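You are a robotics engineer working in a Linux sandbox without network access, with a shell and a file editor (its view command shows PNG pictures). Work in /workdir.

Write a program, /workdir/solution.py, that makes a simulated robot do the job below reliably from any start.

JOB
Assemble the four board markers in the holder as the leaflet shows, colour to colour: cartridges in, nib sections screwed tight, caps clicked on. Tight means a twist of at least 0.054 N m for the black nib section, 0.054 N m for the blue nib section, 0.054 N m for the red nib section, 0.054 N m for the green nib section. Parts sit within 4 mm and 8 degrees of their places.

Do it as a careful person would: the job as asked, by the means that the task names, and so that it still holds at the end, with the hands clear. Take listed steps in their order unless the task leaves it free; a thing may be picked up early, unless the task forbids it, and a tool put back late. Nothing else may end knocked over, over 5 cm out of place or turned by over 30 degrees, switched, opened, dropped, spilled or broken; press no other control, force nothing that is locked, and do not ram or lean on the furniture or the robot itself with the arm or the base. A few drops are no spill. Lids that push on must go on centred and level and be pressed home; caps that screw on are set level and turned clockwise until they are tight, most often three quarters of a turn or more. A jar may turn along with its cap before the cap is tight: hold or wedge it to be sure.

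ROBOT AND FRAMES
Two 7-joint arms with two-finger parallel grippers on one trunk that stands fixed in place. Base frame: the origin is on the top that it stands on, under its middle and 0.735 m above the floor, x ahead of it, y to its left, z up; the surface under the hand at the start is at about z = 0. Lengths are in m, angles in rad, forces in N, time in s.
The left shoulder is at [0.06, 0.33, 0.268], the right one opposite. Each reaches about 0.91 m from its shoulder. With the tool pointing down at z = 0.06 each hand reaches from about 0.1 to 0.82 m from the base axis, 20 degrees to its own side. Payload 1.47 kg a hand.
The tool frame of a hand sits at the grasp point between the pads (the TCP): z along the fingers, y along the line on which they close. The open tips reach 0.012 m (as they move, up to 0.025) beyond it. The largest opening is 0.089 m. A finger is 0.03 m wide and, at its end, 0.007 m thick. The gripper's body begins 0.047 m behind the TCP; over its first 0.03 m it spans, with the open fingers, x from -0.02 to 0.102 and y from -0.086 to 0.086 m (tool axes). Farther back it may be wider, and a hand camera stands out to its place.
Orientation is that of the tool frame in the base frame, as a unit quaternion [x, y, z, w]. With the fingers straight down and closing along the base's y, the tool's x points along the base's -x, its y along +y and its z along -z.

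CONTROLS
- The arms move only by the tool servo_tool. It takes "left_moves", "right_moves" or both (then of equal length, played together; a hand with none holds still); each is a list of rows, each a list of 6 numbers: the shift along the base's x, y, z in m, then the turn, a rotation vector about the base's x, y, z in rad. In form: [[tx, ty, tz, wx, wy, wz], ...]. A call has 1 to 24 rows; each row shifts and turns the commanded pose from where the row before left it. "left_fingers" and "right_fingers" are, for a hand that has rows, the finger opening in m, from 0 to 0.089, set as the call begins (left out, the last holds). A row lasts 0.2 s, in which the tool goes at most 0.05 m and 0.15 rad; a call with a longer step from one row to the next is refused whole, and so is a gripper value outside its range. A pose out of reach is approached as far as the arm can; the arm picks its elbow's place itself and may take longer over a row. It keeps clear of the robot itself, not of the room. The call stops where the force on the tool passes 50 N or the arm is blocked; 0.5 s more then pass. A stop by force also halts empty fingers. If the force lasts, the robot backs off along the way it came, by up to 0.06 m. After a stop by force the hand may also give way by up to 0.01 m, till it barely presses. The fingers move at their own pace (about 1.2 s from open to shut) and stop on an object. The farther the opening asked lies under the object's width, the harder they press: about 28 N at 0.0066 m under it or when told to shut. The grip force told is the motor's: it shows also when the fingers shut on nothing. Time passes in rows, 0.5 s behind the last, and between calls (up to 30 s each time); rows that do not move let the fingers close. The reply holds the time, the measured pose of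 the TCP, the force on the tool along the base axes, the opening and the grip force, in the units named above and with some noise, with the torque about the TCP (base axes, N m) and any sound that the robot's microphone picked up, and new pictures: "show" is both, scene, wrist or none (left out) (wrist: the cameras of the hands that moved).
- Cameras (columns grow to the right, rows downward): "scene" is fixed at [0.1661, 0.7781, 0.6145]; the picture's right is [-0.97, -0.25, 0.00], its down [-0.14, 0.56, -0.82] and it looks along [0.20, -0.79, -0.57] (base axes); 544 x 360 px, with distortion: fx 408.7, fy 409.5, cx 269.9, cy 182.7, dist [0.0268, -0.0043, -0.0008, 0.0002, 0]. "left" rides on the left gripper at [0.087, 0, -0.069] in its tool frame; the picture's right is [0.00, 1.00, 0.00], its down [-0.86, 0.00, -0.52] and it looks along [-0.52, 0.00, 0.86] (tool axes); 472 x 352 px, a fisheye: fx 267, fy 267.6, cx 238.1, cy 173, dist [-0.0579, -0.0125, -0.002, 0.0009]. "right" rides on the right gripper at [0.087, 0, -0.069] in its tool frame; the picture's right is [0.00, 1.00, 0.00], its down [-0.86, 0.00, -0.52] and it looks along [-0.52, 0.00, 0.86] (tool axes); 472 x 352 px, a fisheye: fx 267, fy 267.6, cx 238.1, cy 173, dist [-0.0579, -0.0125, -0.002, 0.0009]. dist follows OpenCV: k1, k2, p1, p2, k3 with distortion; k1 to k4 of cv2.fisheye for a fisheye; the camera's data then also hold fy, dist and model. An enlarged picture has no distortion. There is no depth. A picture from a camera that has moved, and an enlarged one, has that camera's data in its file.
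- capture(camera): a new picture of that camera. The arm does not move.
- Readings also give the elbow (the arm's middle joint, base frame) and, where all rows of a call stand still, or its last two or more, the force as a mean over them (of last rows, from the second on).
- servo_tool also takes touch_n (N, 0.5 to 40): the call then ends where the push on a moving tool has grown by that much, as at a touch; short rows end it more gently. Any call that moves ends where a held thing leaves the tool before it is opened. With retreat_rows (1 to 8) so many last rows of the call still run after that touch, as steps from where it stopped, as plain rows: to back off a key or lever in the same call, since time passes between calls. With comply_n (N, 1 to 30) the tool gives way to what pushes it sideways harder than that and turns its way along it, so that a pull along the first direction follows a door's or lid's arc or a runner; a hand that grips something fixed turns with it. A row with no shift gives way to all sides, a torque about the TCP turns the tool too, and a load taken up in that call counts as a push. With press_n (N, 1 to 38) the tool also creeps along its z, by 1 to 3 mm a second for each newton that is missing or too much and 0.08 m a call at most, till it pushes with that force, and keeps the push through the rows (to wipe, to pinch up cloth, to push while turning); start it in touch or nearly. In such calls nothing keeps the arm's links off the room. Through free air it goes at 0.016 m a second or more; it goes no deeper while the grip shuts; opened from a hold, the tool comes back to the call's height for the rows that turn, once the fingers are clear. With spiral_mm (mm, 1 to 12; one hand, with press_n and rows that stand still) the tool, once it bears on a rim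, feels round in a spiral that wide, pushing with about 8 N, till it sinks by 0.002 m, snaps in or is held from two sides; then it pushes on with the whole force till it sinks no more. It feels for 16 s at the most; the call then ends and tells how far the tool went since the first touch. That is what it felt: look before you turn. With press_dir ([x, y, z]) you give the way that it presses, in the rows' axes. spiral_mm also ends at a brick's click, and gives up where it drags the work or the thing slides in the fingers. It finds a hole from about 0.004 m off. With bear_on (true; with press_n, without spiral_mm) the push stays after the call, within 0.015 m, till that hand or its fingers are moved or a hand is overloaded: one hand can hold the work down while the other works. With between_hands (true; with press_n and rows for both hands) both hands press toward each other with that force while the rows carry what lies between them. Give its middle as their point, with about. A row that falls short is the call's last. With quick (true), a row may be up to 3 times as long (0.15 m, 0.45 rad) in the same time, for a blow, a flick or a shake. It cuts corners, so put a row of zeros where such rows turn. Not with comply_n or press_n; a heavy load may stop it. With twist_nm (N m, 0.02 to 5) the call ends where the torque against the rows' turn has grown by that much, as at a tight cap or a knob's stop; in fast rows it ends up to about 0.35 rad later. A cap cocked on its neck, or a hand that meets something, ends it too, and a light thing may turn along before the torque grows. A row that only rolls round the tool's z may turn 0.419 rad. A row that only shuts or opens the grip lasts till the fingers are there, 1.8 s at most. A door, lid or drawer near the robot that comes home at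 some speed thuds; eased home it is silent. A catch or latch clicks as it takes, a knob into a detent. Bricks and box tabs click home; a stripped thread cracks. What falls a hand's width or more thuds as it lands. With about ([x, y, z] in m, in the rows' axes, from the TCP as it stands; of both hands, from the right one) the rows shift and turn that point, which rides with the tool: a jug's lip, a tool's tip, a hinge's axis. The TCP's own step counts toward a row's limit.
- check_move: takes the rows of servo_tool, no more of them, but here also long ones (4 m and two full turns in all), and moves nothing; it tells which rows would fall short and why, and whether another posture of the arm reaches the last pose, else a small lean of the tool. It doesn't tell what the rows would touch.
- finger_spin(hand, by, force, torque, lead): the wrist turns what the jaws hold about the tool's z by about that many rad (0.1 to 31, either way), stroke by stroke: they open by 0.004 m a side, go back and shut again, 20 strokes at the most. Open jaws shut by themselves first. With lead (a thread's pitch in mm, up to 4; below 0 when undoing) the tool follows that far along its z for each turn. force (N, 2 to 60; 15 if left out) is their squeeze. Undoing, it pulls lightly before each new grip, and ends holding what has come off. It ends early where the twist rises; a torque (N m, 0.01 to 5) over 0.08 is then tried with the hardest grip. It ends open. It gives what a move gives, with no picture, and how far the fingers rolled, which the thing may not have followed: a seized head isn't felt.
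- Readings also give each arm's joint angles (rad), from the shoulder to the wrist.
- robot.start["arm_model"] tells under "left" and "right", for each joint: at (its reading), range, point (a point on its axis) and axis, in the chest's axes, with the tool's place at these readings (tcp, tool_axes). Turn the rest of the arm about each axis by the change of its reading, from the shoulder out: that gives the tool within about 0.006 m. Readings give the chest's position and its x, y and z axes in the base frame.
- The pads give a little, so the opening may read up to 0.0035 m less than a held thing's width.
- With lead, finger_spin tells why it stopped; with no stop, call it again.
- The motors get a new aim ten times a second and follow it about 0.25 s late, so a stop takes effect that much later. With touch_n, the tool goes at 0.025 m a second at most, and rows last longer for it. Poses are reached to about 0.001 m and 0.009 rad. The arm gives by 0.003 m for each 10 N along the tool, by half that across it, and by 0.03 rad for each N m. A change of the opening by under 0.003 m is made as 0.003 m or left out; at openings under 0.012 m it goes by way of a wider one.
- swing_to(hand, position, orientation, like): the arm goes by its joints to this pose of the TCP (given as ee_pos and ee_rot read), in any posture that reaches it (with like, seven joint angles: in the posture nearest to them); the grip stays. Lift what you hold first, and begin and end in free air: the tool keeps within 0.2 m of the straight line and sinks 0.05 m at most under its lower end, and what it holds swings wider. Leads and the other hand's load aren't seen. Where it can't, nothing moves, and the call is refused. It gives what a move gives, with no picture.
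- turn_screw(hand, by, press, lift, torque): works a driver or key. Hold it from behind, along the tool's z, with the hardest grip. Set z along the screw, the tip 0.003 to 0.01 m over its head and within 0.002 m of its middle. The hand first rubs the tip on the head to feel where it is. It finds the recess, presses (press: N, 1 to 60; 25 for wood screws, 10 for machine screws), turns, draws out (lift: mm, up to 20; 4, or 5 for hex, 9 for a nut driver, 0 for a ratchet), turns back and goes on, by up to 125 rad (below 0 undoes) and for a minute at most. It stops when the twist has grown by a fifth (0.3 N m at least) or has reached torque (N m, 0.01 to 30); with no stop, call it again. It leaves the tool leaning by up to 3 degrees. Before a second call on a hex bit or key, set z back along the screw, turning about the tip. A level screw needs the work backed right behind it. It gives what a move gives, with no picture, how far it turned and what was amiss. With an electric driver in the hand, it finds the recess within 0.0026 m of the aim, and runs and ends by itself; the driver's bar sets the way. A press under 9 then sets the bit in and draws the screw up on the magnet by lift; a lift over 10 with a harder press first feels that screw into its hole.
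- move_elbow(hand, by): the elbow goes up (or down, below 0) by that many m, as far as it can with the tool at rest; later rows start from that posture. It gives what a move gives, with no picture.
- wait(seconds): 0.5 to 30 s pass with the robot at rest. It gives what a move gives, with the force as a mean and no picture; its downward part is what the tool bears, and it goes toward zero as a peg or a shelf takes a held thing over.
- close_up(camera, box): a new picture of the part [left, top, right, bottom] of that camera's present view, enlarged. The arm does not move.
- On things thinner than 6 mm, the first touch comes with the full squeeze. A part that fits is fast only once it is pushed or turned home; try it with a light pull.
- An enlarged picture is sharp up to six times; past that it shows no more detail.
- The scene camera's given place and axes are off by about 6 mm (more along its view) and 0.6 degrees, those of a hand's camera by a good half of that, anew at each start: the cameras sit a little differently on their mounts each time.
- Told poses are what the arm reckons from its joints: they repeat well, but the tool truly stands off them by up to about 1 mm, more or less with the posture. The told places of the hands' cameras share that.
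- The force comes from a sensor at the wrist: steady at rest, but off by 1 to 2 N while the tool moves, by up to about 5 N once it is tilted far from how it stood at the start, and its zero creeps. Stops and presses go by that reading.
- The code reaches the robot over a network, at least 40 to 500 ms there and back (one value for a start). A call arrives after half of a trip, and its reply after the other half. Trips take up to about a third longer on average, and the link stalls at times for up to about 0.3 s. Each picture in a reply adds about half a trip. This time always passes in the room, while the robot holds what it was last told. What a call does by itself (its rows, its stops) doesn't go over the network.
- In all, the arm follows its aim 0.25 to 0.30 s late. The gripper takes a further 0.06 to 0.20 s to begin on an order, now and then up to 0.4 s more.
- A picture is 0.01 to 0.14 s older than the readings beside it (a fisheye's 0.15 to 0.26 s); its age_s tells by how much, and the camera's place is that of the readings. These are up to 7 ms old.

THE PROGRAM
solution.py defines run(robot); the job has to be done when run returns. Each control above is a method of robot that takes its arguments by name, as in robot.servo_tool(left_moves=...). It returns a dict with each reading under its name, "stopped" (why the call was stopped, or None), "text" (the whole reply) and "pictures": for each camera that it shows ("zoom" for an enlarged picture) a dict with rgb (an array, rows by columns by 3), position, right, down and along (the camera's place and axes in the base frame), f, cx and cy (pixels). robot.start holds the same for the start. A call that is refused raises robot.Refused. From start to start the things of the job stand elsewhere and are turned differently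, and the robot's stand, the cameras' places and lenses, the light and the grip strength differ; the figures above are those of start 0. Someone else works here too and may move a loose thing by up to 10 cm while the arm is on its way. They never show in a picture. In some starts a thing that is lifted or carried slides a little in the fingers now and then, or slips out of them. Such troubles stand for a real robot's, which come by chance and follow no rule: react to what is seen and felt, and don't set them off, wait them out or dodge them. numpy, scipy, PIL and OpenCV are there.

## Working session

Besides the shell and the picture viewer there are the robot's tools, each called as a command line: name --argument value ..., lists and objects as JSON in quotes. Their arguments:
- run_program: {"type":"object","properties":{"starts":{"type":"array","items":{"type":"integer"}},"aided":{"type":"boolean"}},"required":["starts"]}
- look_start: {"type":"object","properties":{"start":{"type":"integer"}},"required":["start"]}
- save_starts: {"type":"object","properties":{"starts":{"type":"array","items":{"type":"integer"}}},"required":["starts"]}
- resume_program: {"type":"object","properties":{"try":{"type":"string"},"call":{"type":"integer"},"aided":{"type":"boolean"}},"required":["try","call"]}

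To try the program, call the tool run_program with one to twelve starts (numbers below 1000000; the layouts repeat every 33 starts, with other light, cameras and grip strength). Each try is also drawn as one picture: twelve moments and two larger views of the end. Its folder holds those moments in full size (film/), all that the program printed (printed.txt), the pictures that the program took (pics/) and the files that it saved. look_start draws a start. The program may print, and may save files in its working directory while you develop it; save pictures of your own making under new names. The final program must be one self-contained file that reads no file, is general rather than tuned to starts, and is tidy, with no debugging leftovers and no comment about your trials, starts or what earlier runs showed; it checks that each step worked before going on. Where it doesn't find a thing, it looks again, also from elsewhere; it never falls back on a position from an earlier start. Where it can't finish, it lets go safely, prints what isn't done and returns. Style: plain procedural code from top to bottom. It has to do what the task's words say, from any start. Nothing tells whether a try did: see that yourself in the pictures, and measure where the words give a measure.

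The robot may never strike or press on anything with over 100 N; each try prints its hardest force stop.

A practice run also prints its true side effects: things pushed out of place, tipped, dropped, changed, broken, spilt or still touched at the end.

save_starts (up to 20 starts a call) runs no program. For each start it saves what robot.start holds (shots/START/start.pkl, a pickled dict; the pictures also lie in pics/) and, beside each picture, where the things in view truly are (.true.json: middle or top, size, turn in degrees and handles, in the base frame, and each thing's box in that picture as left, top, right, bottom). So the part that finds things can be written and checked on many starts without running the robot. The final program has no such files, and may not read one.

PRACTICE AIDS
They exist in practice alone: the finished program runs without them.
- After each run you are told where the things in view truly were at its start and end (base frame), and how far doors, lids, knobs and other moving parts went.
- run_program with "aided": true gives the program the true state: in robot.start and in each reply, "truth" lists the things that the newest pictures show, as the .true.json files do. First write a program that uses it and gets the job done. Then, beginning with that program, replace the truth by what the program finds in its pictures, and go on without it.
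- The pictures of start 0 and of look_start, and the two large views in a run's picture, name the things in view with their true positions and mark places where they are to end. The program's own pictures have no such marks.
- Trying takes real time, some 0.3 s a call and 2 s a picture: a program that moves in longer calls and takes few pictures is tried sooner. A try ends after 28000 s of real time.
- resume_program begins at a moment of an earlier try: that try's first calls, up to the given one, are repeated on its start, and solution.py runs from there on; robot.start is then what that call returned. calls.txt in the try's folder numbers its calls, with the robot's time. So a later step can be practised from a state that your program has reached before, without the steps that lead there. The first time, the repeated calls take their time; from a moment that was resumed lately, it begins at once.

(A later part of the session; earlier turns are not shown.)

```bash
cd /workdir; ls; wc -l src/*
```

```text
dev
pics
runs
shots
solution.py
src
start0
tmp
   20 src/00_head.py
  126 src/10_kin.py
  201 src/20_shapes.py
  136 src/30_motion.py
   69 src/40_look.py
  214 src/45_fit.py
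  139 src/50_find.py
  122 src/55_search.py
  148 src/60_plan.py
  195 src/70_handle.py
  142 src/80_top.py
   38 src/90_job.py
 1550 total
```

```bash
cd /workdir; cat src/00_head.py src/10_kin.py src/20_shapes.py src/30_motion.py
```

```text
"""Assembles four refillable board markers in their holder.

One arm works at a time while the other is parked. Everything is found with the hand cameras, which are first
calibrated on their own fingers. Lengths are in m, angles in rad, forces in N, all in the base frame.
"""
import itertools

import cv2
import numpy as np
from scipy import ndimage
from scipy.spatial.transform import Rotation

HANDS = ('left', 'right')
OTHER = {'left': 'right', 'right': 'left'}
COLOURS = ('black', 'blue', 'red', 'green')
KINDS = ('barrel', 'cartridge', 'nib', 'cap')
UP = np.array([0.0, 0.0, 1.0])

# What is known of the robot and the scene; run() fills it.
world = {}
# ---------------------------------------------------------------- geometry and arm kinematics
SHOULDER = {'left': np.array([0.06, 0.33, 0.268]), 'right': np.array([0.06, -0.33, 0.268])}
SIGN = {'left': np.array([-1, 1, -1, 1, -1, 1, -1.0]), 'right': np.ones(7)}
Q_LO = np.array([-3.0, -1.9, -3.0, 0.5, -3.0, -1.3, -2.9])
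Q_HI = np.array([3.0, 1.9, 3.0, 3.1, 3.0, 3.0, 2.9])
PARKED = {'left': np.array([-0.9, -0.7, 0, 2.0, 0, 1.84, 0]), 'right': np.array([0, -0.7, 0, 2.0, 0, 1.84, 0])}
UPPER = np.array([0.0525, 0, 0.293])
FORE = np.array([-0.0775, 0, 0.3425])
WRIST = np.array([-0.076, 0, 0.247])
TOOL0 = np.diag([-1.0, -1.0, 1.0])


def unit(v):
    v = np.asarray(v, float)
    return v / np.maximum(np.linalg.norm(v, axis=-1, keepdims=True), 1e-12)


def heading(azimuth):
    return np.array([np.cos(azimuth), np.sin(azimuth), 0.0])


def frame(z, x):
    """Axes (as columns) with the given z, and x as near as it can be to the given one."""
    z = unit(z)
    y = np.cross(z, x)
    y = unit(y if np.linalg.norm(y) > 1e-6 else np.cross(z, np.roll(x, 1)))
    return np.column_stack([np.cross(y, z), y, z])


def turn_about(axis, a):
    """Rotation matrices by the angles a about the axis 0, 1 or 2."""
    a = np.asarray(a, float)
    i, j = (axis + 1) % 3, (axis + 2) % 3
    m = np.zeros(a.shape + (3, 3))
    m[..., axis, axis] = 1
    m[..., i, i] = m[..., j, j] = np.cos(a)
    m[..., j, i] = np.sin(a)
    m[..., i, j] = -np.sin(a)
    return m


def turn_between(a, b):
    """The shortest rotation that takes the direction a to b."""
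    axis = np.cross(a, b)
    return Rotation.from_rotvec(unit(axis) * np.arctan2(np.linalg.norm(axis), np.dot(a, b))).as_matrix()


def angle_between(a, b):
    return np.arccos(np.clip((unit(a) * unit(b)).sum(-1), -1, 1))


def forward(hand, q):
    """Elbow, wrist, tool pose and joint axes for the postures q (n by 7)."""
    q = np.atleast_2d(q) * SIGN[hand]
    links = [turn_about(2, q[:, 0])]
    for i in range(1, 7):
        links.append(links[-1] @ turn_about(2 - i % 2, q[:, i]))
    elbow = SHOULDER[hand] + links[2] @ UPPER
    wrist = elbow + links[3] @ FORE
    return dict(elbow=elbow, forearm=elbow + links[3] @ (FORE * [1, 0, 0.25]), wrist=wrist,
                p=wrist + links[5] @ WRIST, R=links[6] @ TOOL0,
                axes=np.stack([m[:, :, 2 - i % 2] * SIGN[hand][i] for i, m in enumerate(links)], 1))


def inverse(hand, p, R):
    """Postures within the joints' ranges that reach the pose, for a range of angles of the last joint."""
    q7 = np.linspace(-2.8, 2.8, 81)
    r6 = R @ TOOL0 @ turn_about(2, -q7)
    w = p - r6 @ WRIST - SHOULDER[hand]
    la, lb = np.linalg.norm(UPPER), np.linalg.norm(FORE)
    c = ((w * w).sum(1) - la * la - lb * lb) / (2 * la * lb)
    q4 = np.arccos(np.clip(c, -1, 1)) + np.arctan2(UPPER[0], UPPER[2]) - np.arctan2(FORE[0], FORE[2])
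    r4 = turn_about(1, q4)
    v = unit(UPPER + r4 @ FORE)
    side = np.cross([0, 1.0, 0], v)
    n, y6 = unit(w), r6[:, :, 1]
    ny = (n * y6).sum(1)
    e1 = y6 - n * ny[:, None]
    k = -(r4[:, :, 2] * v).sum(1) * ny / ((r4[:, :, 2] * side).sum(1) * np.linalg.norm(e1, axis=1) + 1e-12)
    ok = (np.abs(c) < 1) & (np.abs(k) < 1)
    q7, r6, q4, r4, v, side, n, e1, k = (a[ok] for a in (q7, r6, q4, r4, v, side, n, unit(e1), k))
    found = []
    for s in (1, -1):
        e = k[:, None] * e1 + s * np.sqrt(1 - k * k)[:, None] * np.cross(n, e1)
        r3 = np.stack([n, e, np.cross(n, e)], 2) @ np.stack([v, side, np.cross(v, side)], 1)
        m = np.swapaxes(r3 @ r4, 1, 2) @ r6
        q5 = np.arctan2(-m[:, 0, 1], m[:, 1, 1])
        q6 = np.arctan2(-m[:, 2, 0], m[:, 2, 2])
        for t in (1, -1):
            q1 = np.arctan2(t * r3[:, 1, 2], t * r3[:, 0, 2])
            q2 = t * np.arccos(np.clip(r3[:, 2, 2], -1, 1))
            q3 = np.arctan2(t * r3[:, 2, 1], -t * r3[:, 2, 0])
            found.append(np.stack([q1, q2, q3, q4, q5, q6, q7], 1))
    q = np.concatenate(found) * SIGN[hand]
    return q[in_range(q)]


def in_range(q):
    return ((q > Q_LO) & (q < Q_HI)).all(-1)


def slide(hand, q, shift):
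    """The postures that a straight shift of the tool leads through from each of q, and whether it gets there."""
    start = forward(hand, q)
    count = int(np.linalg.norm(shift) / 0.02) + 1
    way = []
    for i in range(1, count + 1):
        goal = start['p'] + np.asarray(shift) * i / count
        for _ in range(2):
            f = forward(hand, q)
            pivots = np.stack([np.broadcast_to(SHOULDER[hand], goal.shape)] * 3
                              + [f['elbow'], f['wrist'], f['wrist'], f['p']], 1)
            jacobian = np.concatenate([np.cross(f['axes'], f['p'][:, None] - pivots), f['axes']], 2)
            error = np.c_[goal - f['p'], 0.5 * np.cross(f['R'], start['R'], axis=1).sum(2)]
            normal = np.swapaxes(jacobian, 1, 2) @ jacobian + 1e-3 * np.eye(6)
            q = q + (jacobian @ np.linalg.solve(normal, error[:, :, None]))[:, :, 0]
        way.append(q)
    arrived = np.linalg.norm(forward(hand, q)['p'] - goal, axis=1) < 0.0005
    return np.array(way), arrived & in_range(np.array(way)).all(0)


def strain(hand, q):
    """How awkward the postures are: near a joint's limit, elbow low, or links twisted."""
    margin = np.minimum(q - Q_LO, Q_HI - q)
    return (4 * (np.maximum(0, 0.6 - margin) ** 2).sum(1) + 3 * (0.57 - forward(hand, q)['elbow'][:, 2])
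            + 0.25 * np.abs(q[:, 2]) + 0.1 * np.abs(q[:, 4]))
# ---------------------------------------------------------------- shapes and clearance
# A part's pose is the middle of its lower end ('base') and the direction from there to its upper end ('axis').
# body: cylinders (from, to, radius) along the axis.
# coloured, white: its edges of either look, as ('side', from, to, radius there, radius there, number of probes) or
#     (what, place, radius) of its 'foot', its 'head', the 'band' where its colour ends or the 'dot' in its head.
# lower: those of its coloured edges that a rack hides, which count only while it is held.
# dip: how far its axis dips when it lies. spot: the place on the axis where its colour is looked for.
# grip: the stretch of the axis that the pads hold. seat: the height of its base over the holder's foot once it is
#     set in. entry: how far above that it first meets what it goes into or onto.
SHAPES = {
    'barrel': dict(body=[(0, 0.093, 0.0098)],
                   coloured=[('side', 0.026, 0.044, 0.0098, 0.0098, 4), ('band', 0.060, 0.0096)],
                   white=[('side', 0.062, 0.085, 0.0098, 0.0098, 4), ('head', 0.093, 0.0084), ('dot', 0.0925, 0.0064)],
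                   lower=[('side', 0.002, 0.026, 0.0098, 0.0098, 6), ('foot', 0, 0.0098)],
                   dip=0, spot=0.036, grip=(0.060, 0.085), seat=0.006, entry=0.026),
    'cartridge': dict(body=[(0, 0.103, 0.0058)],
                      coloured=[('side', 0.025, 0.08, 0.0058, 0.0058, 6), ('band', 0.081, 0.0058)],
                      white=[('side', 0.084, 0.103, 0.0058, 0.0058, 2), ('head', 0.103, 0.0058), ('dot', 0.103, 0.0023)],
                      lower=[('side', 0.002, 0.025, 0.0058, 0.0058, 6), ('foot', 0, 0.0058)],
                      dip=0, spot=0.062, grip=(0.091, 0.103), seat=0.010, entry=0.089),
    'nib': dict(body=[(0, 0.0182, 0.0098), (0.0182, 0.031, 0.0083), (0.031, 0.046, 0.005)],
                coloured=[('side', 0, 0.0182, 0.0098, 0.0098, 4), ('side', 0.02, 0.027, 0.0083, 0.0083, 2),
                          ('side', 0.027, 0.038, 0.0083, 0.0042, 3), ('side', 0.039, 0.044, 0.0025, 0.002, 1),
                          ('foot', 0, 0.0098), ('head', 0.046, 0.001)],
                white=[], lower=[], dip=0.14, spot=0.014, grip=(0.001, 0.018), seat=0.097, entry=0.016),
    'cap': dict(body=[(0, 0.038, 0.0108)],
                coloured=[('side', 0, 0.036, 0.0108, 0.0101, 8), ('foot', 0, 0.0108), ('head', 0.0375, 0.0096)],
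                white=[], lower=[], dip=0.02, spot=0.019, grip=(0.002, 0.036), seat=0.111, entry=0.026),
}
HOLDER_HALF = np.array([0.105, 0.032, 0.016])
HOLE_PLACES = (-0.075, -0.025, 0.025, 0.075)
TAG_PLACE = -0.022
BOARD_HALF = np.array([0.17, 0.26, 0.004])
BOARD_TOP = 0.008
RACK_PLACE = 0.12
RACK_SLOTS = np.array([-0.2, -0.15, -0.1, -0.05, 0.05, 0.1, 0.15, 0.2])
RACK_HALF = np.array([0.018, 0.097, 0.008])
LEAFLET_LEAN = 0.53
FULLY_OPEN = 0.089
FAR = 0.03
TALLEST = 0.16
NIB_SHOULDER = 0.0182
THREAD_DEPTH = 0.006
THREAD_PITCH = 0.002
CLICK_DEPTH = 0.002
CAMERA_PLACE = np.array([0.0866, 0, -0.0696])
CAMERA_AXES = np.array([[0, -0.856, -0.517], [1, 0, 0], [0, -0.517, 0.856]])
# The edges of a finger that its camera sees against the table, counted from the tip of its inner face.
FINGER_EDGES = np.array([[[15, 2, -1.4], [15, 7.3, -1.4]], [[15, 7.3, -1.4], [15, 7.3, -17.4]],
                         [[15, 7.8, -19], [15, 10.3, -19]], [[15, 10.8, -20.4], [15, 10.8, -31.4]],
                         [[-12, 0, -1.6], [12, 0, -1.6]], [[-14.3, 0, -31.4], [-14.3, 0, -4.4]]]) / 1000


def length_of(kind):
    return SHAPES[kind]['body'][-1][1]


def radius_of(kind):
    return SHAPES[kind]['body'][0][2]


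def middle_of(part):
    return part['base'] + part['axis'] * length_of(part['kind']) / 2


def fingertip(opening):
    """How far the finger tips reach beyond the TCP."""
    return np.interp(opening, [0.02, 0.03, 0.04, 0.06, 0.089], [0.0255, 0.0251, 0.0243, 0.0212, 0.012])


def gripper_balls(opening):
    """The gripper and the last link as rows of (x, y, z, radius) in the tool frame."""
    tip, inner = fingertip(opening), opening / 2
    knuckle = min(inner + 0.032, 0.068)
    side = [(x, inner + y, tip, 0) for x in np.linspace(-0.015, 0.015, 7) for y in (0, 0.0065)]
    side += [(x, inner + 0.0033, tip - 0.005, 0.0035) for x in np.linspace(-0.012, 0.012, 5)]
    side += [(x, inner + 0.007, tip - z, 0.0075) for x in (-0.009, 0, 0.009) for z in (0.015, 0.025, 0.035)]
    side += [(0, inner + 0.014, tip - 0.05, 0.017), (0, knuckle, tip - 0.067, 0.02), (0, knuckle - 0.012, -0.065, 0.023),
             (0, 0.028, -0.066, 0.026), (0, 0.022, -0.095, 0.035)]
    middle = [(0, 0, -0.066, 0.026), (0, 0, -0.13, 0.054), (0, 0, -0.18, 0.056), (0, 0, -0.24, 0.06),
              (-0.038, 0, -0.086, 0.027), (-0.038, 0, -0.103, 0.027),
              (0.087, 0, -0.077, 0.03), (0.06, 0, -0.1, 0.022)]
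    side = np.array(side)
    return np.vstack([side, side * [1, -1, 1, 1], middle])


def part_balls(part):
    """A part as rows of (x, y, z, radius), in the frame that its pose is given in."""
    return np.array([[*(part['base'] + part['axis'] * s), r] for a, b, r in SHAPES[part['kind']]['body']
                     for s in np.linspace(a + min(r, b - a) / 2, b - min(r, b - a) / 2, int((b - a) / 0.01) + 1)])


def in_base_frame(load, p, R):
    """A held part's pose for a pose of the tool."""
    return dict(load, base=p + R @ load['base'], axis=R @ load['axis'])


def box(middle, axes, half):
    return np.array(middle, float), axes, np.array(half, float), 0.0, False


def rod(a, b, radius, round_ends):
    a, b = np.array(a, float), np.array(b, float)
    core = 0.0 if round_ends else radius
    half = np.array([core, core, np.linalg.norm(b - a) / 2])
    return (a + b) / 2, frame(b - a, [1, 0, 0]), half, radius - core, not round_ends


def part_solids(part):
    return [rod(part['base'] + part['axis'] * a, part['base'] + part['axis'] * b, r, False)
            for a, b, r in SHAPES[part['kind']]['body']]


def holder_solid():
    holder = world['holder']
    return box(holder['top'] - UP * HOLDER_HALF[2], holder['axes'], HOLDER_HALF)


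def room_solids():
    """Table, window and wall and, placed by the racks, the board, the leaflets behind it and the work beside it."""
    solids = [box(middle, np.eye(3), [2, 2, 2]) for middle in ([0, 0, -2], [2.68, 0, 0], [0, -2.47, 0])]
    if 'board' not in world:
        return solids + [box([0.85, 0, 0], np.eye(3), [0.4, 2, 0.27])]
    middle, axes = world['board']
    lean = turn_about(1, LEAFLET_LEAN)
    for place, turn, half in (([0, 0, 0.004], np.eye(3), BOARD_HALF),
                              ([RACK_PLACE, 0.125, 0.016], np.eye(3), RACK_HALF),
                              ([RACK_PLACE, -0.125, 0.016], np.eye(3), RACK_HALF),
                              ([0.14, -0.62, 0] + lean @ [0.1, 0, 0.11], lean, [0.1, 0.29, 0.2]),
                              ([0.05, -0.6, 0], np.eye(3), [0.24, 0.305, 0.08])):
        solids.append(box(middle + axes @ place, axes @ turn, half))
    foot, axes = world['leaflet']
    return solids + [box(foot + axes @ lean @ [0.098, 0, 0.11], axes @ lean, [0.1, 0.213, 0.2])]


def robot_solids(hand, other_posture=None):
    """The robot's stand and the arm that is not this hand's, which is parked unless told otherwise."""
    other = OTHER[hand]
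    f = forward(other, PARKED[other] if other_posture is None else other_posture)
    f = {name: value[0] for name, value in f.items()}
    z = f['R'][:, 2]
    solids = [rod(SHOULDER[h] * [1, 1, 0] + UP * low, SHOULDER[h] * [1, 1, 0] + UP * high, radius, False)
              for h in HANDS for low, high, radius in ((0, 0.17, 0.064), (0.17, 0.33, 0.07))]
    return solids + [rod([0, 0, 0], [0, 0, 0.09], 0.05, False), box([-0.015, 0, 0.105], np.eye(3), [0.08, 0.05, 0.02]),
                     rod([-0.02, 0, 0.12], [-0.16, 0, 0.62], 0.04, True), rod([-0.14, 0, 0.65], [-0.12, 0, 0.8], 0.09, True),
                     rod(SHOULDER[other], f['elbow'], 0.1, True), rod(f['elbow'], f['wrist'], 0.11, True),
                     rod(f['p'] - 0.04 * z, f['p'] - 0.22 * z, 0.12, True)]


def thing_solids(without=None):
    """The holder and the parts, as far as their places are known."""
    solids = [holder_solid()] if 'holder' in world else []
    return solids + [solid for name, part in world['parts'].items() if name != without for solid in part_solids(part)]


def air_solids(hand):
    """What a travelling arm keeps clear of: it stays above all loose things, wherever they may be by now."""
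    return room_solids() + robot_solids(hand) + [box([0.5, 0, 0], np.eye(3), [0.6, 2, TALLEST])]


def gap_to(solids, centres, radii):
    """The least distance, up to FAR, from each set of balls (the last but one axis of centres) to the solids."""
    flat = centres.reshape(-1, 3)
    r = np.broadcast_to(radii, centres.shape[:-1]).ravel()
    gap = np.full(len(flat), FAR)
    low, high = flat.T - r - FAR, flat.T + r + FAR
    lowest, highest = low.min(1), high.max(1)
    for middle, axes, half, rounding, is_cylinder in solids:
        extent = np.abs(axes) @ half + rounding
        if (lowest > middle + extent).any() or (highest < middle - extent).any():
            continue
        near = np.flatnonzero(((low < (middle + extent)[:, None]) & (high > (middle - extent)[:, None])).all(0))
        if len(near):
            d = (flat[near] - middle) @ axes
            if is_cylinder:
                d[:, 0], d[:, 1] = np.hypot(d[:, 0], d[:, 1]), 0
            d = np.abs(d) - half
            distance = np.linalg.norm(np.maximum(d, 0), axis=1) + np.minimum(d.max(1), 0)
            gap[near] = np.minimum(gap[near], distance - rounding - r[near])
    return gap.reshape(centres.shape[:-1]).min(-1)


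def placed(balls, p, R):
    """The centres of balls that ride with the tool, for one or many of its poses."""
    return balls[:, :3] @ np.swapaxes(R, -1, -2) + p[..., None, :]


def arm_gap(hand, q, balls, solids):
    """The clearance of the arm and of what rides with its tool, from the solids and from the arm itself."""
    f = forward(hand, q)
    tool = placed(balls, f['p'], f['R'])
    along = np.linspace(0, 1, 5)[:, None]
    arm = np.concatenate([f['elbow'][:, None], f['forearm'][:, None] * (1 - along) + f['wrist'][:, None] * along], 1)
    gap = np.minimum(gap_to(solids, tool, balls[:, 3]), gap_to(solids, arm, [0.085, 0.08, 0.065, 0.065, 0.07, 0.08]))
    upper = SHOULDER[hand] * (1 - along) + f['elbow'][:, None] * along
    big = balls[:, 3] > 0.015
    front = big & (balls[:, 2] > -0.12)
    for own, radius, which in ((upper, 0.07, big), (arm[:, 1:5], 0.055, front)):
        apart = np.linalg.norm(tool[:, which, None] - own[:, None], axis=3) - balls[which, 3, None] - radius
        gap = np.minimum(gap, apart.min((1, 2)))
    return gap
# ---------------------------------------------------------------- moving
def command(name, **arguments):
    world['reading'] = getattr(world['robot'], name)(**arguments)
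    world['heard'] += ''.join(line for line in world['reading']['text'].splitlines() if 'heard' in line)
    return world['reading']


def reading(hand, name):
    return np.array(world['reading'][hand + '_' + name], float)


def tool_pose(hand):
    return reading(hand, 'ee_pos'), Rotation.from_quat(reading(hand, 'ee_rot')).as_matrix()


def servo(hand, shift=(0, 0, 0), turn=(0, 0, 0), step=0.02, turn_step=0.1, rows=1, opening=None, **options):
    """Moves the tool straight in even rows, and tells why it was stopped, if it was."""
    count = int(max(rows, np.ceil(np.linalg.norm(shift) / step), np.ceil(np.linalg.norm(turn) / turn_step)))
    row = (np.r_[shift, turn] / count).tolist()
    if opening is not None:
        options[hand + '_fingers'] = float(opening)
    for done in range(0, count, 24):
        stopped = command('servo_tool', **{hand + '_moves': [row] * min(24, count - done)}, **options)['stopped']
        if stopped:
            return stopped
    return None


def servo_to(hand, p, R, **options):
    here, axes = tool_pose(hand)
    return servo(hand, p - here, Rotation.from_matrix(R @ axes.T).as_rotvec(), **options)


def settle_at(hand, p, R):
    """Brings the tool to a pose nearby, and tells whether it got there."""
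    for _ in range(3):
        servo_to(hand, p, R)
        if np.linalg.norm(tool_pose(hand)[0] - p) < 0.0007:
            break
    here, axes = tool_pose(hand)
    return np.linalg.norm(here - p) < 0.003 and np.abs(axes - R).max() < 0.04


def set_fingers(hand, opening):
    servo(hand, opening=opening)


def tool_balls(hand):
    """The gripper as it is now, with what it holds."""
    balls, load = gripper_balls(reading(hand, 'grip_width')), world['held'][hand]
    return np.vstack([balls, part_balls(load)]) if load else balls


def upward(R):
    """The steepest way up between the pads, per unit of height."""
    along_pads = UP - R[..., 1] * R[..., 2:, 1]
    return along_pads / along_pads[..., 2:]


def way_up(balls, p, R):
    """The shift that takes the balls above all loose things."""
    return upward(R) * max(TALLEST + 0.015 - (placed(balls, p, R)[:, 2] - balls[:, 3]).min(), 0.001)


def rise_clear(hand):
    """Lifts the tool straight up, above all loose things."""
    return not servo(hand, way_up(tool_balls(hand), *tool_pose(hand)))


def way_is_free(hand, corners, balls, solids, margin):
    """Whether the straight joint moves between the corners keep the margin, or what their two ends have of it."""
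    at_ends = arm_gap(hand, corners[[0, -1]], balls, solids) - 0.003
    for step in (0.25, 0.03):
        q = np.vstack([np.linspace(a, b, int(np.abs(b - a).max() / step) + 2) for a, b in zip(corners, corners[1:])])
        away = np.linalg.norm(q[:, None] - corners[[0, -1]], axis=2)
        needed = np.minimum(margin, (at_ends + 0.03 * away).min(1))
        if not (in_range(corners[1:]).all() and (arm_gap(hand, q, balls, solids) >= needed).all()):
            return False
    return True


def free_ways(hand, start, goal, balls, solids):
    """Yields free ways as lists of corner postures, the shorter ones first."""
    if way_is_free(hand, np.array([start, goal]), balls, solids, 0.015):
        yield [start, goal]
    for spread in (0.15, 0.3, 0.5, 0.8, 1.1):
        share = np.sort(world['chance'].uniform(0, 1, (120, 2, 1)), 1)
        aside = world['chance'].normal(0, spread, (120, 1, 7)) + world['chance'].normal(0, spread / 3, (120, 2, 7))
        ways = np.concatenate([np.tile(start, (120, 1, 1)), start + share * (goal - start) + aside,
                               np.tile(goal, (120, 1, 1))], 1)
        tools = forward(hand, ways.reshape(-1, 7))['p'].reshape(120, 4, 3)
        length = (np.linalg.norm(np.diff(ways, axis=1), axis=2) + 4 * np.linalg.norm(np.diff(tools, axis=1), axis=2)).sum(1)
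        for way in ways[np.argsort(length)]:
            if way_is_free(hand, way, balls, solids, 0.015):
                yield list(way)


def swing_along(hand, way):
    """Follows a way in swings that are short enough to keep to it, and that tip a load only a little each."""
    for a, b in zip(way, way[1:]):
        up = forward(hand, np.linspace(a, b, 9))['R'][:, 2]
        tipping = angle_between(up[:-1], up[1:]).max() * 8 if world['held'][hand] else 0
        for q in np.linspace(a, b, int(max(np.abs(b - a).max() / 1.2, tipping / 0.5)) + 2)[1:]:
            f = forward(hand, q)
            stopped = command('swing_to', hand=hand, position=f['p'][0].tolist(), like=q.tolist(),
                              orientation=Rotation.from_matrix(f['R'][0]).as_quat().tolist())['stopped']
            if stopped:
                return False
    return True


def travel(hand, goal, solids=()):
    """Takes the arm through free air to a posture, and tells whether it got there."""
    balls, solids = tool_balls(hand), air_solids(hand) + list(solids)
    for attempt in range(4):
        ways = free_ways(hand, reading(hand, 'joint angles'), goal, balls, solids)
        way = next(itertools.islice(ways, attempt, None), None)
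        if way is None:
            return False
        try:
            return swing_along(hand, way)
        except world['robot'].Refused:
            continue
    return False


def park(hand):
    """Takes an arm out of the way, minding the other one where it really is."""
    if np.abs(reading(hand, 'joint angles') - PARKED[hand]).max() < 0.25:
        return True
    return travel(hand, PARKED[hand], robot_solids(hand, reading(OTHER[hand], 'joint angles')))


def go_to(hand, posture):
    """Takes an arm to a posture, once the other one is parked."""
    return park(OTHER[hand]) and travel(hand, posture)
```

```bash
cd /workdir; cat src/40_look.py src/45_fit.py
```

```text
# ---------------------------------------------------------------- taking pictures
def read_lens(hand):
    """The hand camera's data, with its place in the tool frame."""
    picture = world['robot'].start['pictures'][hand]
    return dict(eye=CAMERA_PLACE, axes=CAMERA_AXES, dist=picture['dist'], size=np.array(picture['rgb'].shape[1::-1]),
                f=np.array([picture['f'], picture['fy']]), centre=np.array([picture['cx'], picture['cy']]))


def close_up(hand, point, radius, masked=True):
    """An enlarged picture of the ball round a point, taken at rest, as a view: the picture with its camera's place."""
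    lens = world['lens'][hand]
    command('wait', seconds=0.6)
    p, R = tool_pose(hand)
    ray = ((point - p) @ R - lens['eye']) @ lens['axes']
    off = angle_between(ray, [0, 0, 1])
    pixel = lens['centre'] + lens['f'] * unit(ray[:2]) * off * (1 + lens['dist'] @ off ** np.array([2, 4, 6, 8]))
    half = np.clip(lens['f'][0] * np.arctan2(radius, np.linalg.norm(ray)), 38, 150)
    pixel = np.clip(pixel, half, lens['size'] - half)
    reply = world['robot'].close_up(camera=hand, box=np.r_[pixel - half, pixel + half].round().astype(int).tolist())
    picture = reply['pictures']['zoom']
    return add_layers(dict(rgb=picture['rgb'], f=picture['f'], centre=np.array([picture['cx'], picture['cy']]),
                           eye=p + R @ lens['eye'], axes=R @ lens['axes'], hand=hand, p=p, R=R, masked=masked,
                           opening=reading(hand, 'grip_width')))


def viewpoints(hand, point, distance, count, below_middle=-0.25):
    """Postures from which the camera sees the point, from directions as unlike as can be.

    The point lies by the given angle below the picture's middle; unless told otherwise, clear of the fingers.
    """
    lens = world['lens'][hand]
    sight = frame(CAMERA_AXES @ [0, np.sin(below_middle), np.cos(below_middle)], [1, 0, 0])
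    solids, balls = air_solids(hand), tool_balls(hand)
    stand, things = robot_solids(hand), room_solids() + thing_solids()
    near = reading(hand, 'joint angles')
    options = []
    for slant, azimuth in itertools.product((0.25, 0.5), np.arange(12) * np.pi / 6):
        back = np.cos(slant) * UP + np.sin(slant) * heading(azimuth)
        line = point + np.linspace(0.03, distance, 40)[:, None] * back
        if gap_to(stand, line, 0.0) < 0.01:
            continue
        rolls = [frame(-back, heading(roll)) @ sight.T for roll in np.arange(6) * np.pi / 3]
        q = np.vstack([inverse(hand, point + distance * back - R @ lens['eye'], R) for R in rolls])
        cost = strain(hand, q) + 0.15 * np.linalg.norm(q - near, axis=1)
        best = np.argsort(cost)[:60:4]
        best = best[(arm_gap(hand, q[best], balls, solids) > 0.015) & (cost[best] < 2.5)] if len(best) else best
        if len(best):
            options.append((back, q[best[0]], cost[best[0]] + 10 * (gap_to(things, line, 0.0) < 0.012)))
    if len(options) < count:
        return []
    backs, costs = np.array([o[0] for o in options]), np.array([o[2] for o in options])
    sets = np.array(list(itertools.combinations(range(len(options)), count)))
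    apart = angle_between(backs[:, None], backs)[sets[:, :, None], sets[:, None]] + 9 * np.eye(count)
    return [options[i][1] for i in sets[np.argmax(apart.min((1, 2)) - 0.1 * costs[sets].mean(1))]]


def look_round(point, distance=0.47, radius=0.18):
    """Views of the table round a point from three sides."""
    for hand in HANDS:
        postures = viewpoints(hand, point, distance, 3)
        if postures:
            views = []
            while postures:
                here = reading(hand, 'joint angles')
                postures.sort(key=lambda q: -np.abs(q - here).max())
                if go_to(hand, postures.pop()):
                    views.append(close_up(hand, point, radius))
            return views
    return []
# ---------------------------------------------------------------- matching shapes to pictures
def add_layers(view):
    """Adds how light, how pale and how much like each colour every pixel is, blank where the gripper hides it."""
    rgb = cv2.GaussianBlur(view['rgb'].astype(np.float32), (0, 0), 0.7) + 8
    r, g, b = np.moveaxis(rgb, 2, 0)
    view.update(light=np.log(rgb.max(2)), pale=np.log(rgb.min(2)))
    view['red'] = np.clip((1 - np.maximum(g, b) / r - 0.25) / 0.25, 0, 1)
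    view['green'] = np.clip((1 - np.maximum(r, b) / g - 0.2) / 0.2, 0, 1)
    view['blue'] = np.clip((1 - np.maximum(r, g) / b - 0.22) / 0.25, 0, 1)
    hidden = np.zeros(r.shape, np.uint8)
    if view['masked']:
        for corners in finger_blocks(view['opening']):
            outline = cv2.convexHull(pixels_of(view, corners @ view['R'].T + view['p']).round().astype(np.int32))
            cv2.fillConvexPoly(hidden, outline, 1)
    usual = np.percentile(view['light'], 75)
    view['black'] = np.clip(usual - view['light'] - 0.1, 0, 1.5) * (1 - view['red'] - view['green'] - view['blue'])
    for layer in COLOURS + ('light', 'pale'):
        view[layer] = np.where(hidden, np.nan, view[layer]).astype(np.float32)
    return view


def finger_blocks(opening):
    """The corners, in the tool frame, of blocks that cover the fingers and their links."""
    tip, inner = fingertip(opening), opening / 2
    blocks = [([-0.016, 0.016], [inner - 0.0005, inner + 0.008], [tip - 0.04, tip + 0.0005]),
              ([-0.012, 0.012], [inner, inner + 0.014], [tip - 0.04, tip - 0.009]),
              ([-0.02, 0.02], [inner, inner + 0.04], [-0.055, tip - 0.038])]
    return [np.array(list(itertools.product(*block))) * [1, side, 1] for block in blocks for side in (1, -1)]


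def pixels_of(view, points):
    ahead = (points - view['eye']) @ view['axes']
    return view['centre'] + view['f'] * ahead[..., :2] / np.maximum(ahead[..., 2:], 1e-3)


def sample(view, layer, points):
    """A layer's values at the points (an array n by ... by 3); not a number where the view does not show them."""
    where = pixels_of(view, points).astype(np.float32).reshape(len(points), -1, 2)
    return cv2.remap(view[layer], where, None, cv2.INTER_LINEAR, borderValue=np.nan).reshape(points.shape[:-1])


def showing(views, point):
    """Those of the views that have the point in their picture, clear of its border."""
    around = point + 0.015 * np.vstack([np.eye(3), -np.eye(3)])
    return [view for view in views if np.isfinite(sample(view, 'pale', around[None])).all()]


def rise(view, layer, points, ways, widths):
    """How much a layer rises across edges (n by m points, and the ways across them), from -1 to 1 for each width."""
    across = ways[:, :, None] * np.array(widths)[:, None]
    difference = sample(view, layer, points[:, :, None] + across) - sample(view, layer, points[:, :, None] - across)
    return np.tanh(2 * difference).reshape(len(points), -1)


def agreement(responses):
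    """One score for each pose, from the responses of its edges in the views; hidden edges count but little."""
    responses = np.concatenate(responses, 1)
    return 1.2 * np.nansum(responses, 1) / (np.isfinite(responses).sum(1) + 0.2 * responses.shape[1])


def widths_for(view, point):
    """Edges are probed the more widely, the farther off they are."""
    return np.array([0.002, 0.005, 0.011]) * (np.linalg.norm(point - view['eye']) + 0.03)


def climb(score, spread, rounds=14, count=100):
    """The offsets, of about the given spread, that get the best score (the cross-entropy method)."""
    mean, shape = np.zeros(len(spread)), np.eye(len(spread))
    for _ in range(rounds):
        tries = world['chance'].multivariate_normal(mean, shape, count, method='eigh')
        tries[0] = mean
        best = tries[np.argsort(-score(tries * spread))[:count // 7]]
        shape = 0.3 * shape + 0.7 * (best - mean).T @ (best - mean) / len(best)
        mean = best.mean(0)
    return mean * spread


def camera_offset(views):
    """How far a hand's camera sits from its told place, by where it sees the fingers, and how well they match."""
    tip, inner = fingertip(views[0]['opening']), views[0]['opening'] / 2
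    share = np.linspace(0.1, 0.9, 6)[:, None, None]
    points = (FINGER_EDGES[:, 0] * (1 - share) + FINGER_EDGES[:, 1] * share) + [0, inner, tip]
    outward = unit(np.cross(FINGER_EDGES[:, 1] - FINGER_EDGES[:, 0], points - CAMERA_PLACE))
    points, outward = (np.vstack([a, a * [1, -1, 1]]).reshape(-1, 3) for a in (points, outward))

    def score(offsets, widths):
        return agreement([rise(view, 'light', (points - offsets[:, None]) @ view['R'].T + view['p'],
                               outward[None] @ view['R'].T, widths) for view in views])

    rough = climb(lambda offsets: score(offsets, (0.0005, 0.0012, 0.0025)), np.full(3, 0.005), 10, 500)
    offset = rough + climb(lambda offsets: score(rough + offsets, (0.0002, 0.0005)), np.full(3, 0.001))
    return offset, score(offset[None], (0.0004,))[0]


def holder_edges():
    """Points on the rims of the holes, the tags and the top itself, with the ways across them toward the white."""
    edges = []
    for x in HOLE_PLACES:
        edges += [([x, 0, 0] + 0.0102 * heading(a), heading(a)) for a in np.arange(8) * np.pi / 4]
        for side in (1, -1):
            edges += [([x + side * 0.012, TAG_PLACE + y, 0], [side, 0, 0]) for y in (-0.003, 0.003)]
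            edges += [([x + along, TAG_PLACE + side * 0.006, 0], [0, side, 0]) for along in (-0.007, 0.007)]
            edges += [([x * 1.2, side * HOLDER_HALF[1], 0], [0, -side, 0]),
                      ([side * HOLDER_HALF[0], x / 3, 0], [-side, 0, 0])]
    return np.moveaxis(np.array(edges), 1, 0)


def holder_match(views, tops, axes, coarse=False):
    points, ways = (edges @ np.swapaxes(axes, 1, 2) for edges in holder_edges())
    return agreement([rise(view, 'pale', points + tops[:, None], ways,
                           (0.004,) if coarse else widths_for(view, tops[0])) for view in views])


def fit_holder(holder, views, spread):
    """The holder's best pose near a guess; the spread is that of its place in x, y and z and of its turn."""
    def poses(offsets):
        return holder['top'] + offsets[:, :3], turn_about(2, offsets[:, 3]) @ holder['axes']

    tops, axes = poses(climb(lambda offsets: holder_match(views, *poses(offsets)), np.array(spread))[None])
    return dict(holder, top=tops[0], axes=axes[0], match=holder_match(views, tops, axes)[0])


def camera_turn(holder, views):
    """How a hand's camera is turned about the fingers from its told axes, by the holder in views from many sides."""
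    points, ways = (edges @ holder['axes'].T for edges in holder_edges())

    def score(offsets):
        moved = holder['top'] + offsets[:, None, :3] + points + offsets[:, None, 3:4] * np.cross(UP, points)
        responses = []
        for view in views:
            turned = moved - np.cross((offsets[:, 4:] @ view['R'].T)[:, None], moved - view['p'])
            responses.append(rise(view, 'pale', turned, ways[None], widths_for(view, holder['top']) * 0.7))
        return agreement(responses) - 0.002 * ((offsets[:, 4:] / 0.006) ** 2).sum(1)

    return Rotation.from_rotvec(climb(score, np.array([0.001] * 3 + [0.006] * 4), 22, 140)[4:]).as_matrix()


def part_edges(edges, eye, bases, axes):
    """For n poses of a part: points on the given edges as they are seen from the eye, and the ways across them."""
    sight = bases + axes * edges[0][1] - eye
    along = (sight * axes).sum(1, keepdims=True)
    distance = np.linalg.norm(sight - along * axes, axis=1, keepdims=True) + 1e-9
    away = (sight - along * axes) / distance
    side = np.cross(axes, away)
    cos = along / np.hypot(along, distance)
    onward = np.sqrt(1 - cos ** 2) * axes - cos * away
    probes = []
    for what, s, *sizes in edges:
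        if what == 'side':
            end, r, end_r, count = sizes
            slope = (end_r - r) / (end - s)
            behind = np.clip((slope * along - r) / distance, -1, 1)
            for share, sign in itertools.product((np.arange(count) + 0.5) / count, (1, -1)):
                radial = behind * away + sign * np.sqrt(1 - behind ** 2) * side
                probes.append((s + share * (end - s), radial * (r + share * (end_r - r)), unit(slope * axes - radial)))
        elif what == 'dot':
            for a in np.arange(8) * np.pi / 4:
                radial = np.sin(a) * side + np.cos(a) * away
                probes.append((s, radial * sizes[0], radial * 0.5))
        else:
            sign = -1 if what == 'foot' else 1
            behind = -1 if what == 'band' else np.where(cos * sign > 0, -1, 1)
            for a in np.linspace(-1.1, 1.1, 6 if sizes[0] > 0.003 else 2):
                inward = -axes if what == 'band' else -unit(np.abs(cos) * np.sin(a) * side + sign * np.cos(a) * onward)
                probes.append((s, sizes[0] * (np.sin(a) * side + np.cos(a) * behind * away), inward))
    return np.stack([bases + axes * s + radial for s, radial, _ in probes], 1), np.stack([way for *_, way in probes], 1)


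def part_match(part, views, bases, axes, coarse=False):
    shape = SHAPES[part['kind']]
    coloured = shape['coloured'] + (shape['lower'] if 'width' in part else [])
    return agreement([rise(view, layer, *part_edges(edges, view['eye'], bases, axes),
                           (0.003,) if coarse else widths_for(view, bases[0])) for view in views
                      for layer, edges in ((part['colour'], coloured), ('pale', shape['white'])) if edges])


def fit_part(part, views, axes, spread, pivot=None):
    """A part's best pose near a guess; the spread is that of its shifts along and its turns about the given axes.

    It turns about its middle, or about the place on its axis that the pivot gives.
    """
    spread, pivot = np.array(spread) + 1e-9, length_of(part['kind']) / 2 if pivot is None else pivot

    def poses(offsets):
        turned = Rotation.from_rotvec(offsets[:, 3:] @ axes.T).apply(part['axis'])
        return part['base'] + offsets[:, :3] @ axes.T + (part['axis'] - turned) * pivot, turned

    def score(offsets):
        return part_match(part, views, *poses(offsets)) - 0.004 * ((offsets / spread) ** 2).sum(1)

    bases, turned = poses(climb(score, spread)[None])
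    return dict(part, base=bases[0], axis=turned[0], match=part_match(part, views, bases, turned)[0])


def right_way_round(cap, views):
    """Above zero if the views show the cap's lower end to be the wider one and hollow, below zero if its upper end."""
    votes = []
    for view in views:
        sight = unit(middle_of(cap) - view['eye'])
        facing = sight @ cap['axis']
        near = -unit(sight - facing * cap['axis'])
        side = np.cross(near, cap['axis'])
        places, radii = np.array([0.002, 0.004, 0.006, 0.032, 0.034, 0.036]), np.linspace(0.008, 0.013, 26)
        across = cap['base'] + places[:, None, None, None] * cap['axis'] + np.outer([1, -1], radii)[:, :, None] * side
        falls = np.maximum(-np.diff(sample(view, cap['colour'], across), axis=2), 0) ** 2
        widths = ((falls * radii[1:]).sum(2) / (falls.sum(2) + 1e-9)).sum(1)
        taper = np.median(widths[:3]) - np.median(widths[3:])
        votes.append(np.clip(taper / 0.0012, -1, 1) if abs(taper) < 0.003 else 0)
        a = np.linspace(-1.1, 1.1, 9)[:, None]
        end = cap['base'] + cap['axis'] * (0 if facing > 0 else length_of('cap')) + near * 0.0035
        light = sample(view, 'light', np.array([end + a * 0.003 * side,
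                                                middle_of(cap) + 0.0104 * (np.cos(a) * near + np.sin(a) * side)]))
        votes.append(4 * facing * np.clip(np.percentile(light[1], 25) - np.median(light[0]) - 0.5, -0.5, 0.5))
    return np.nansum(votes)
```

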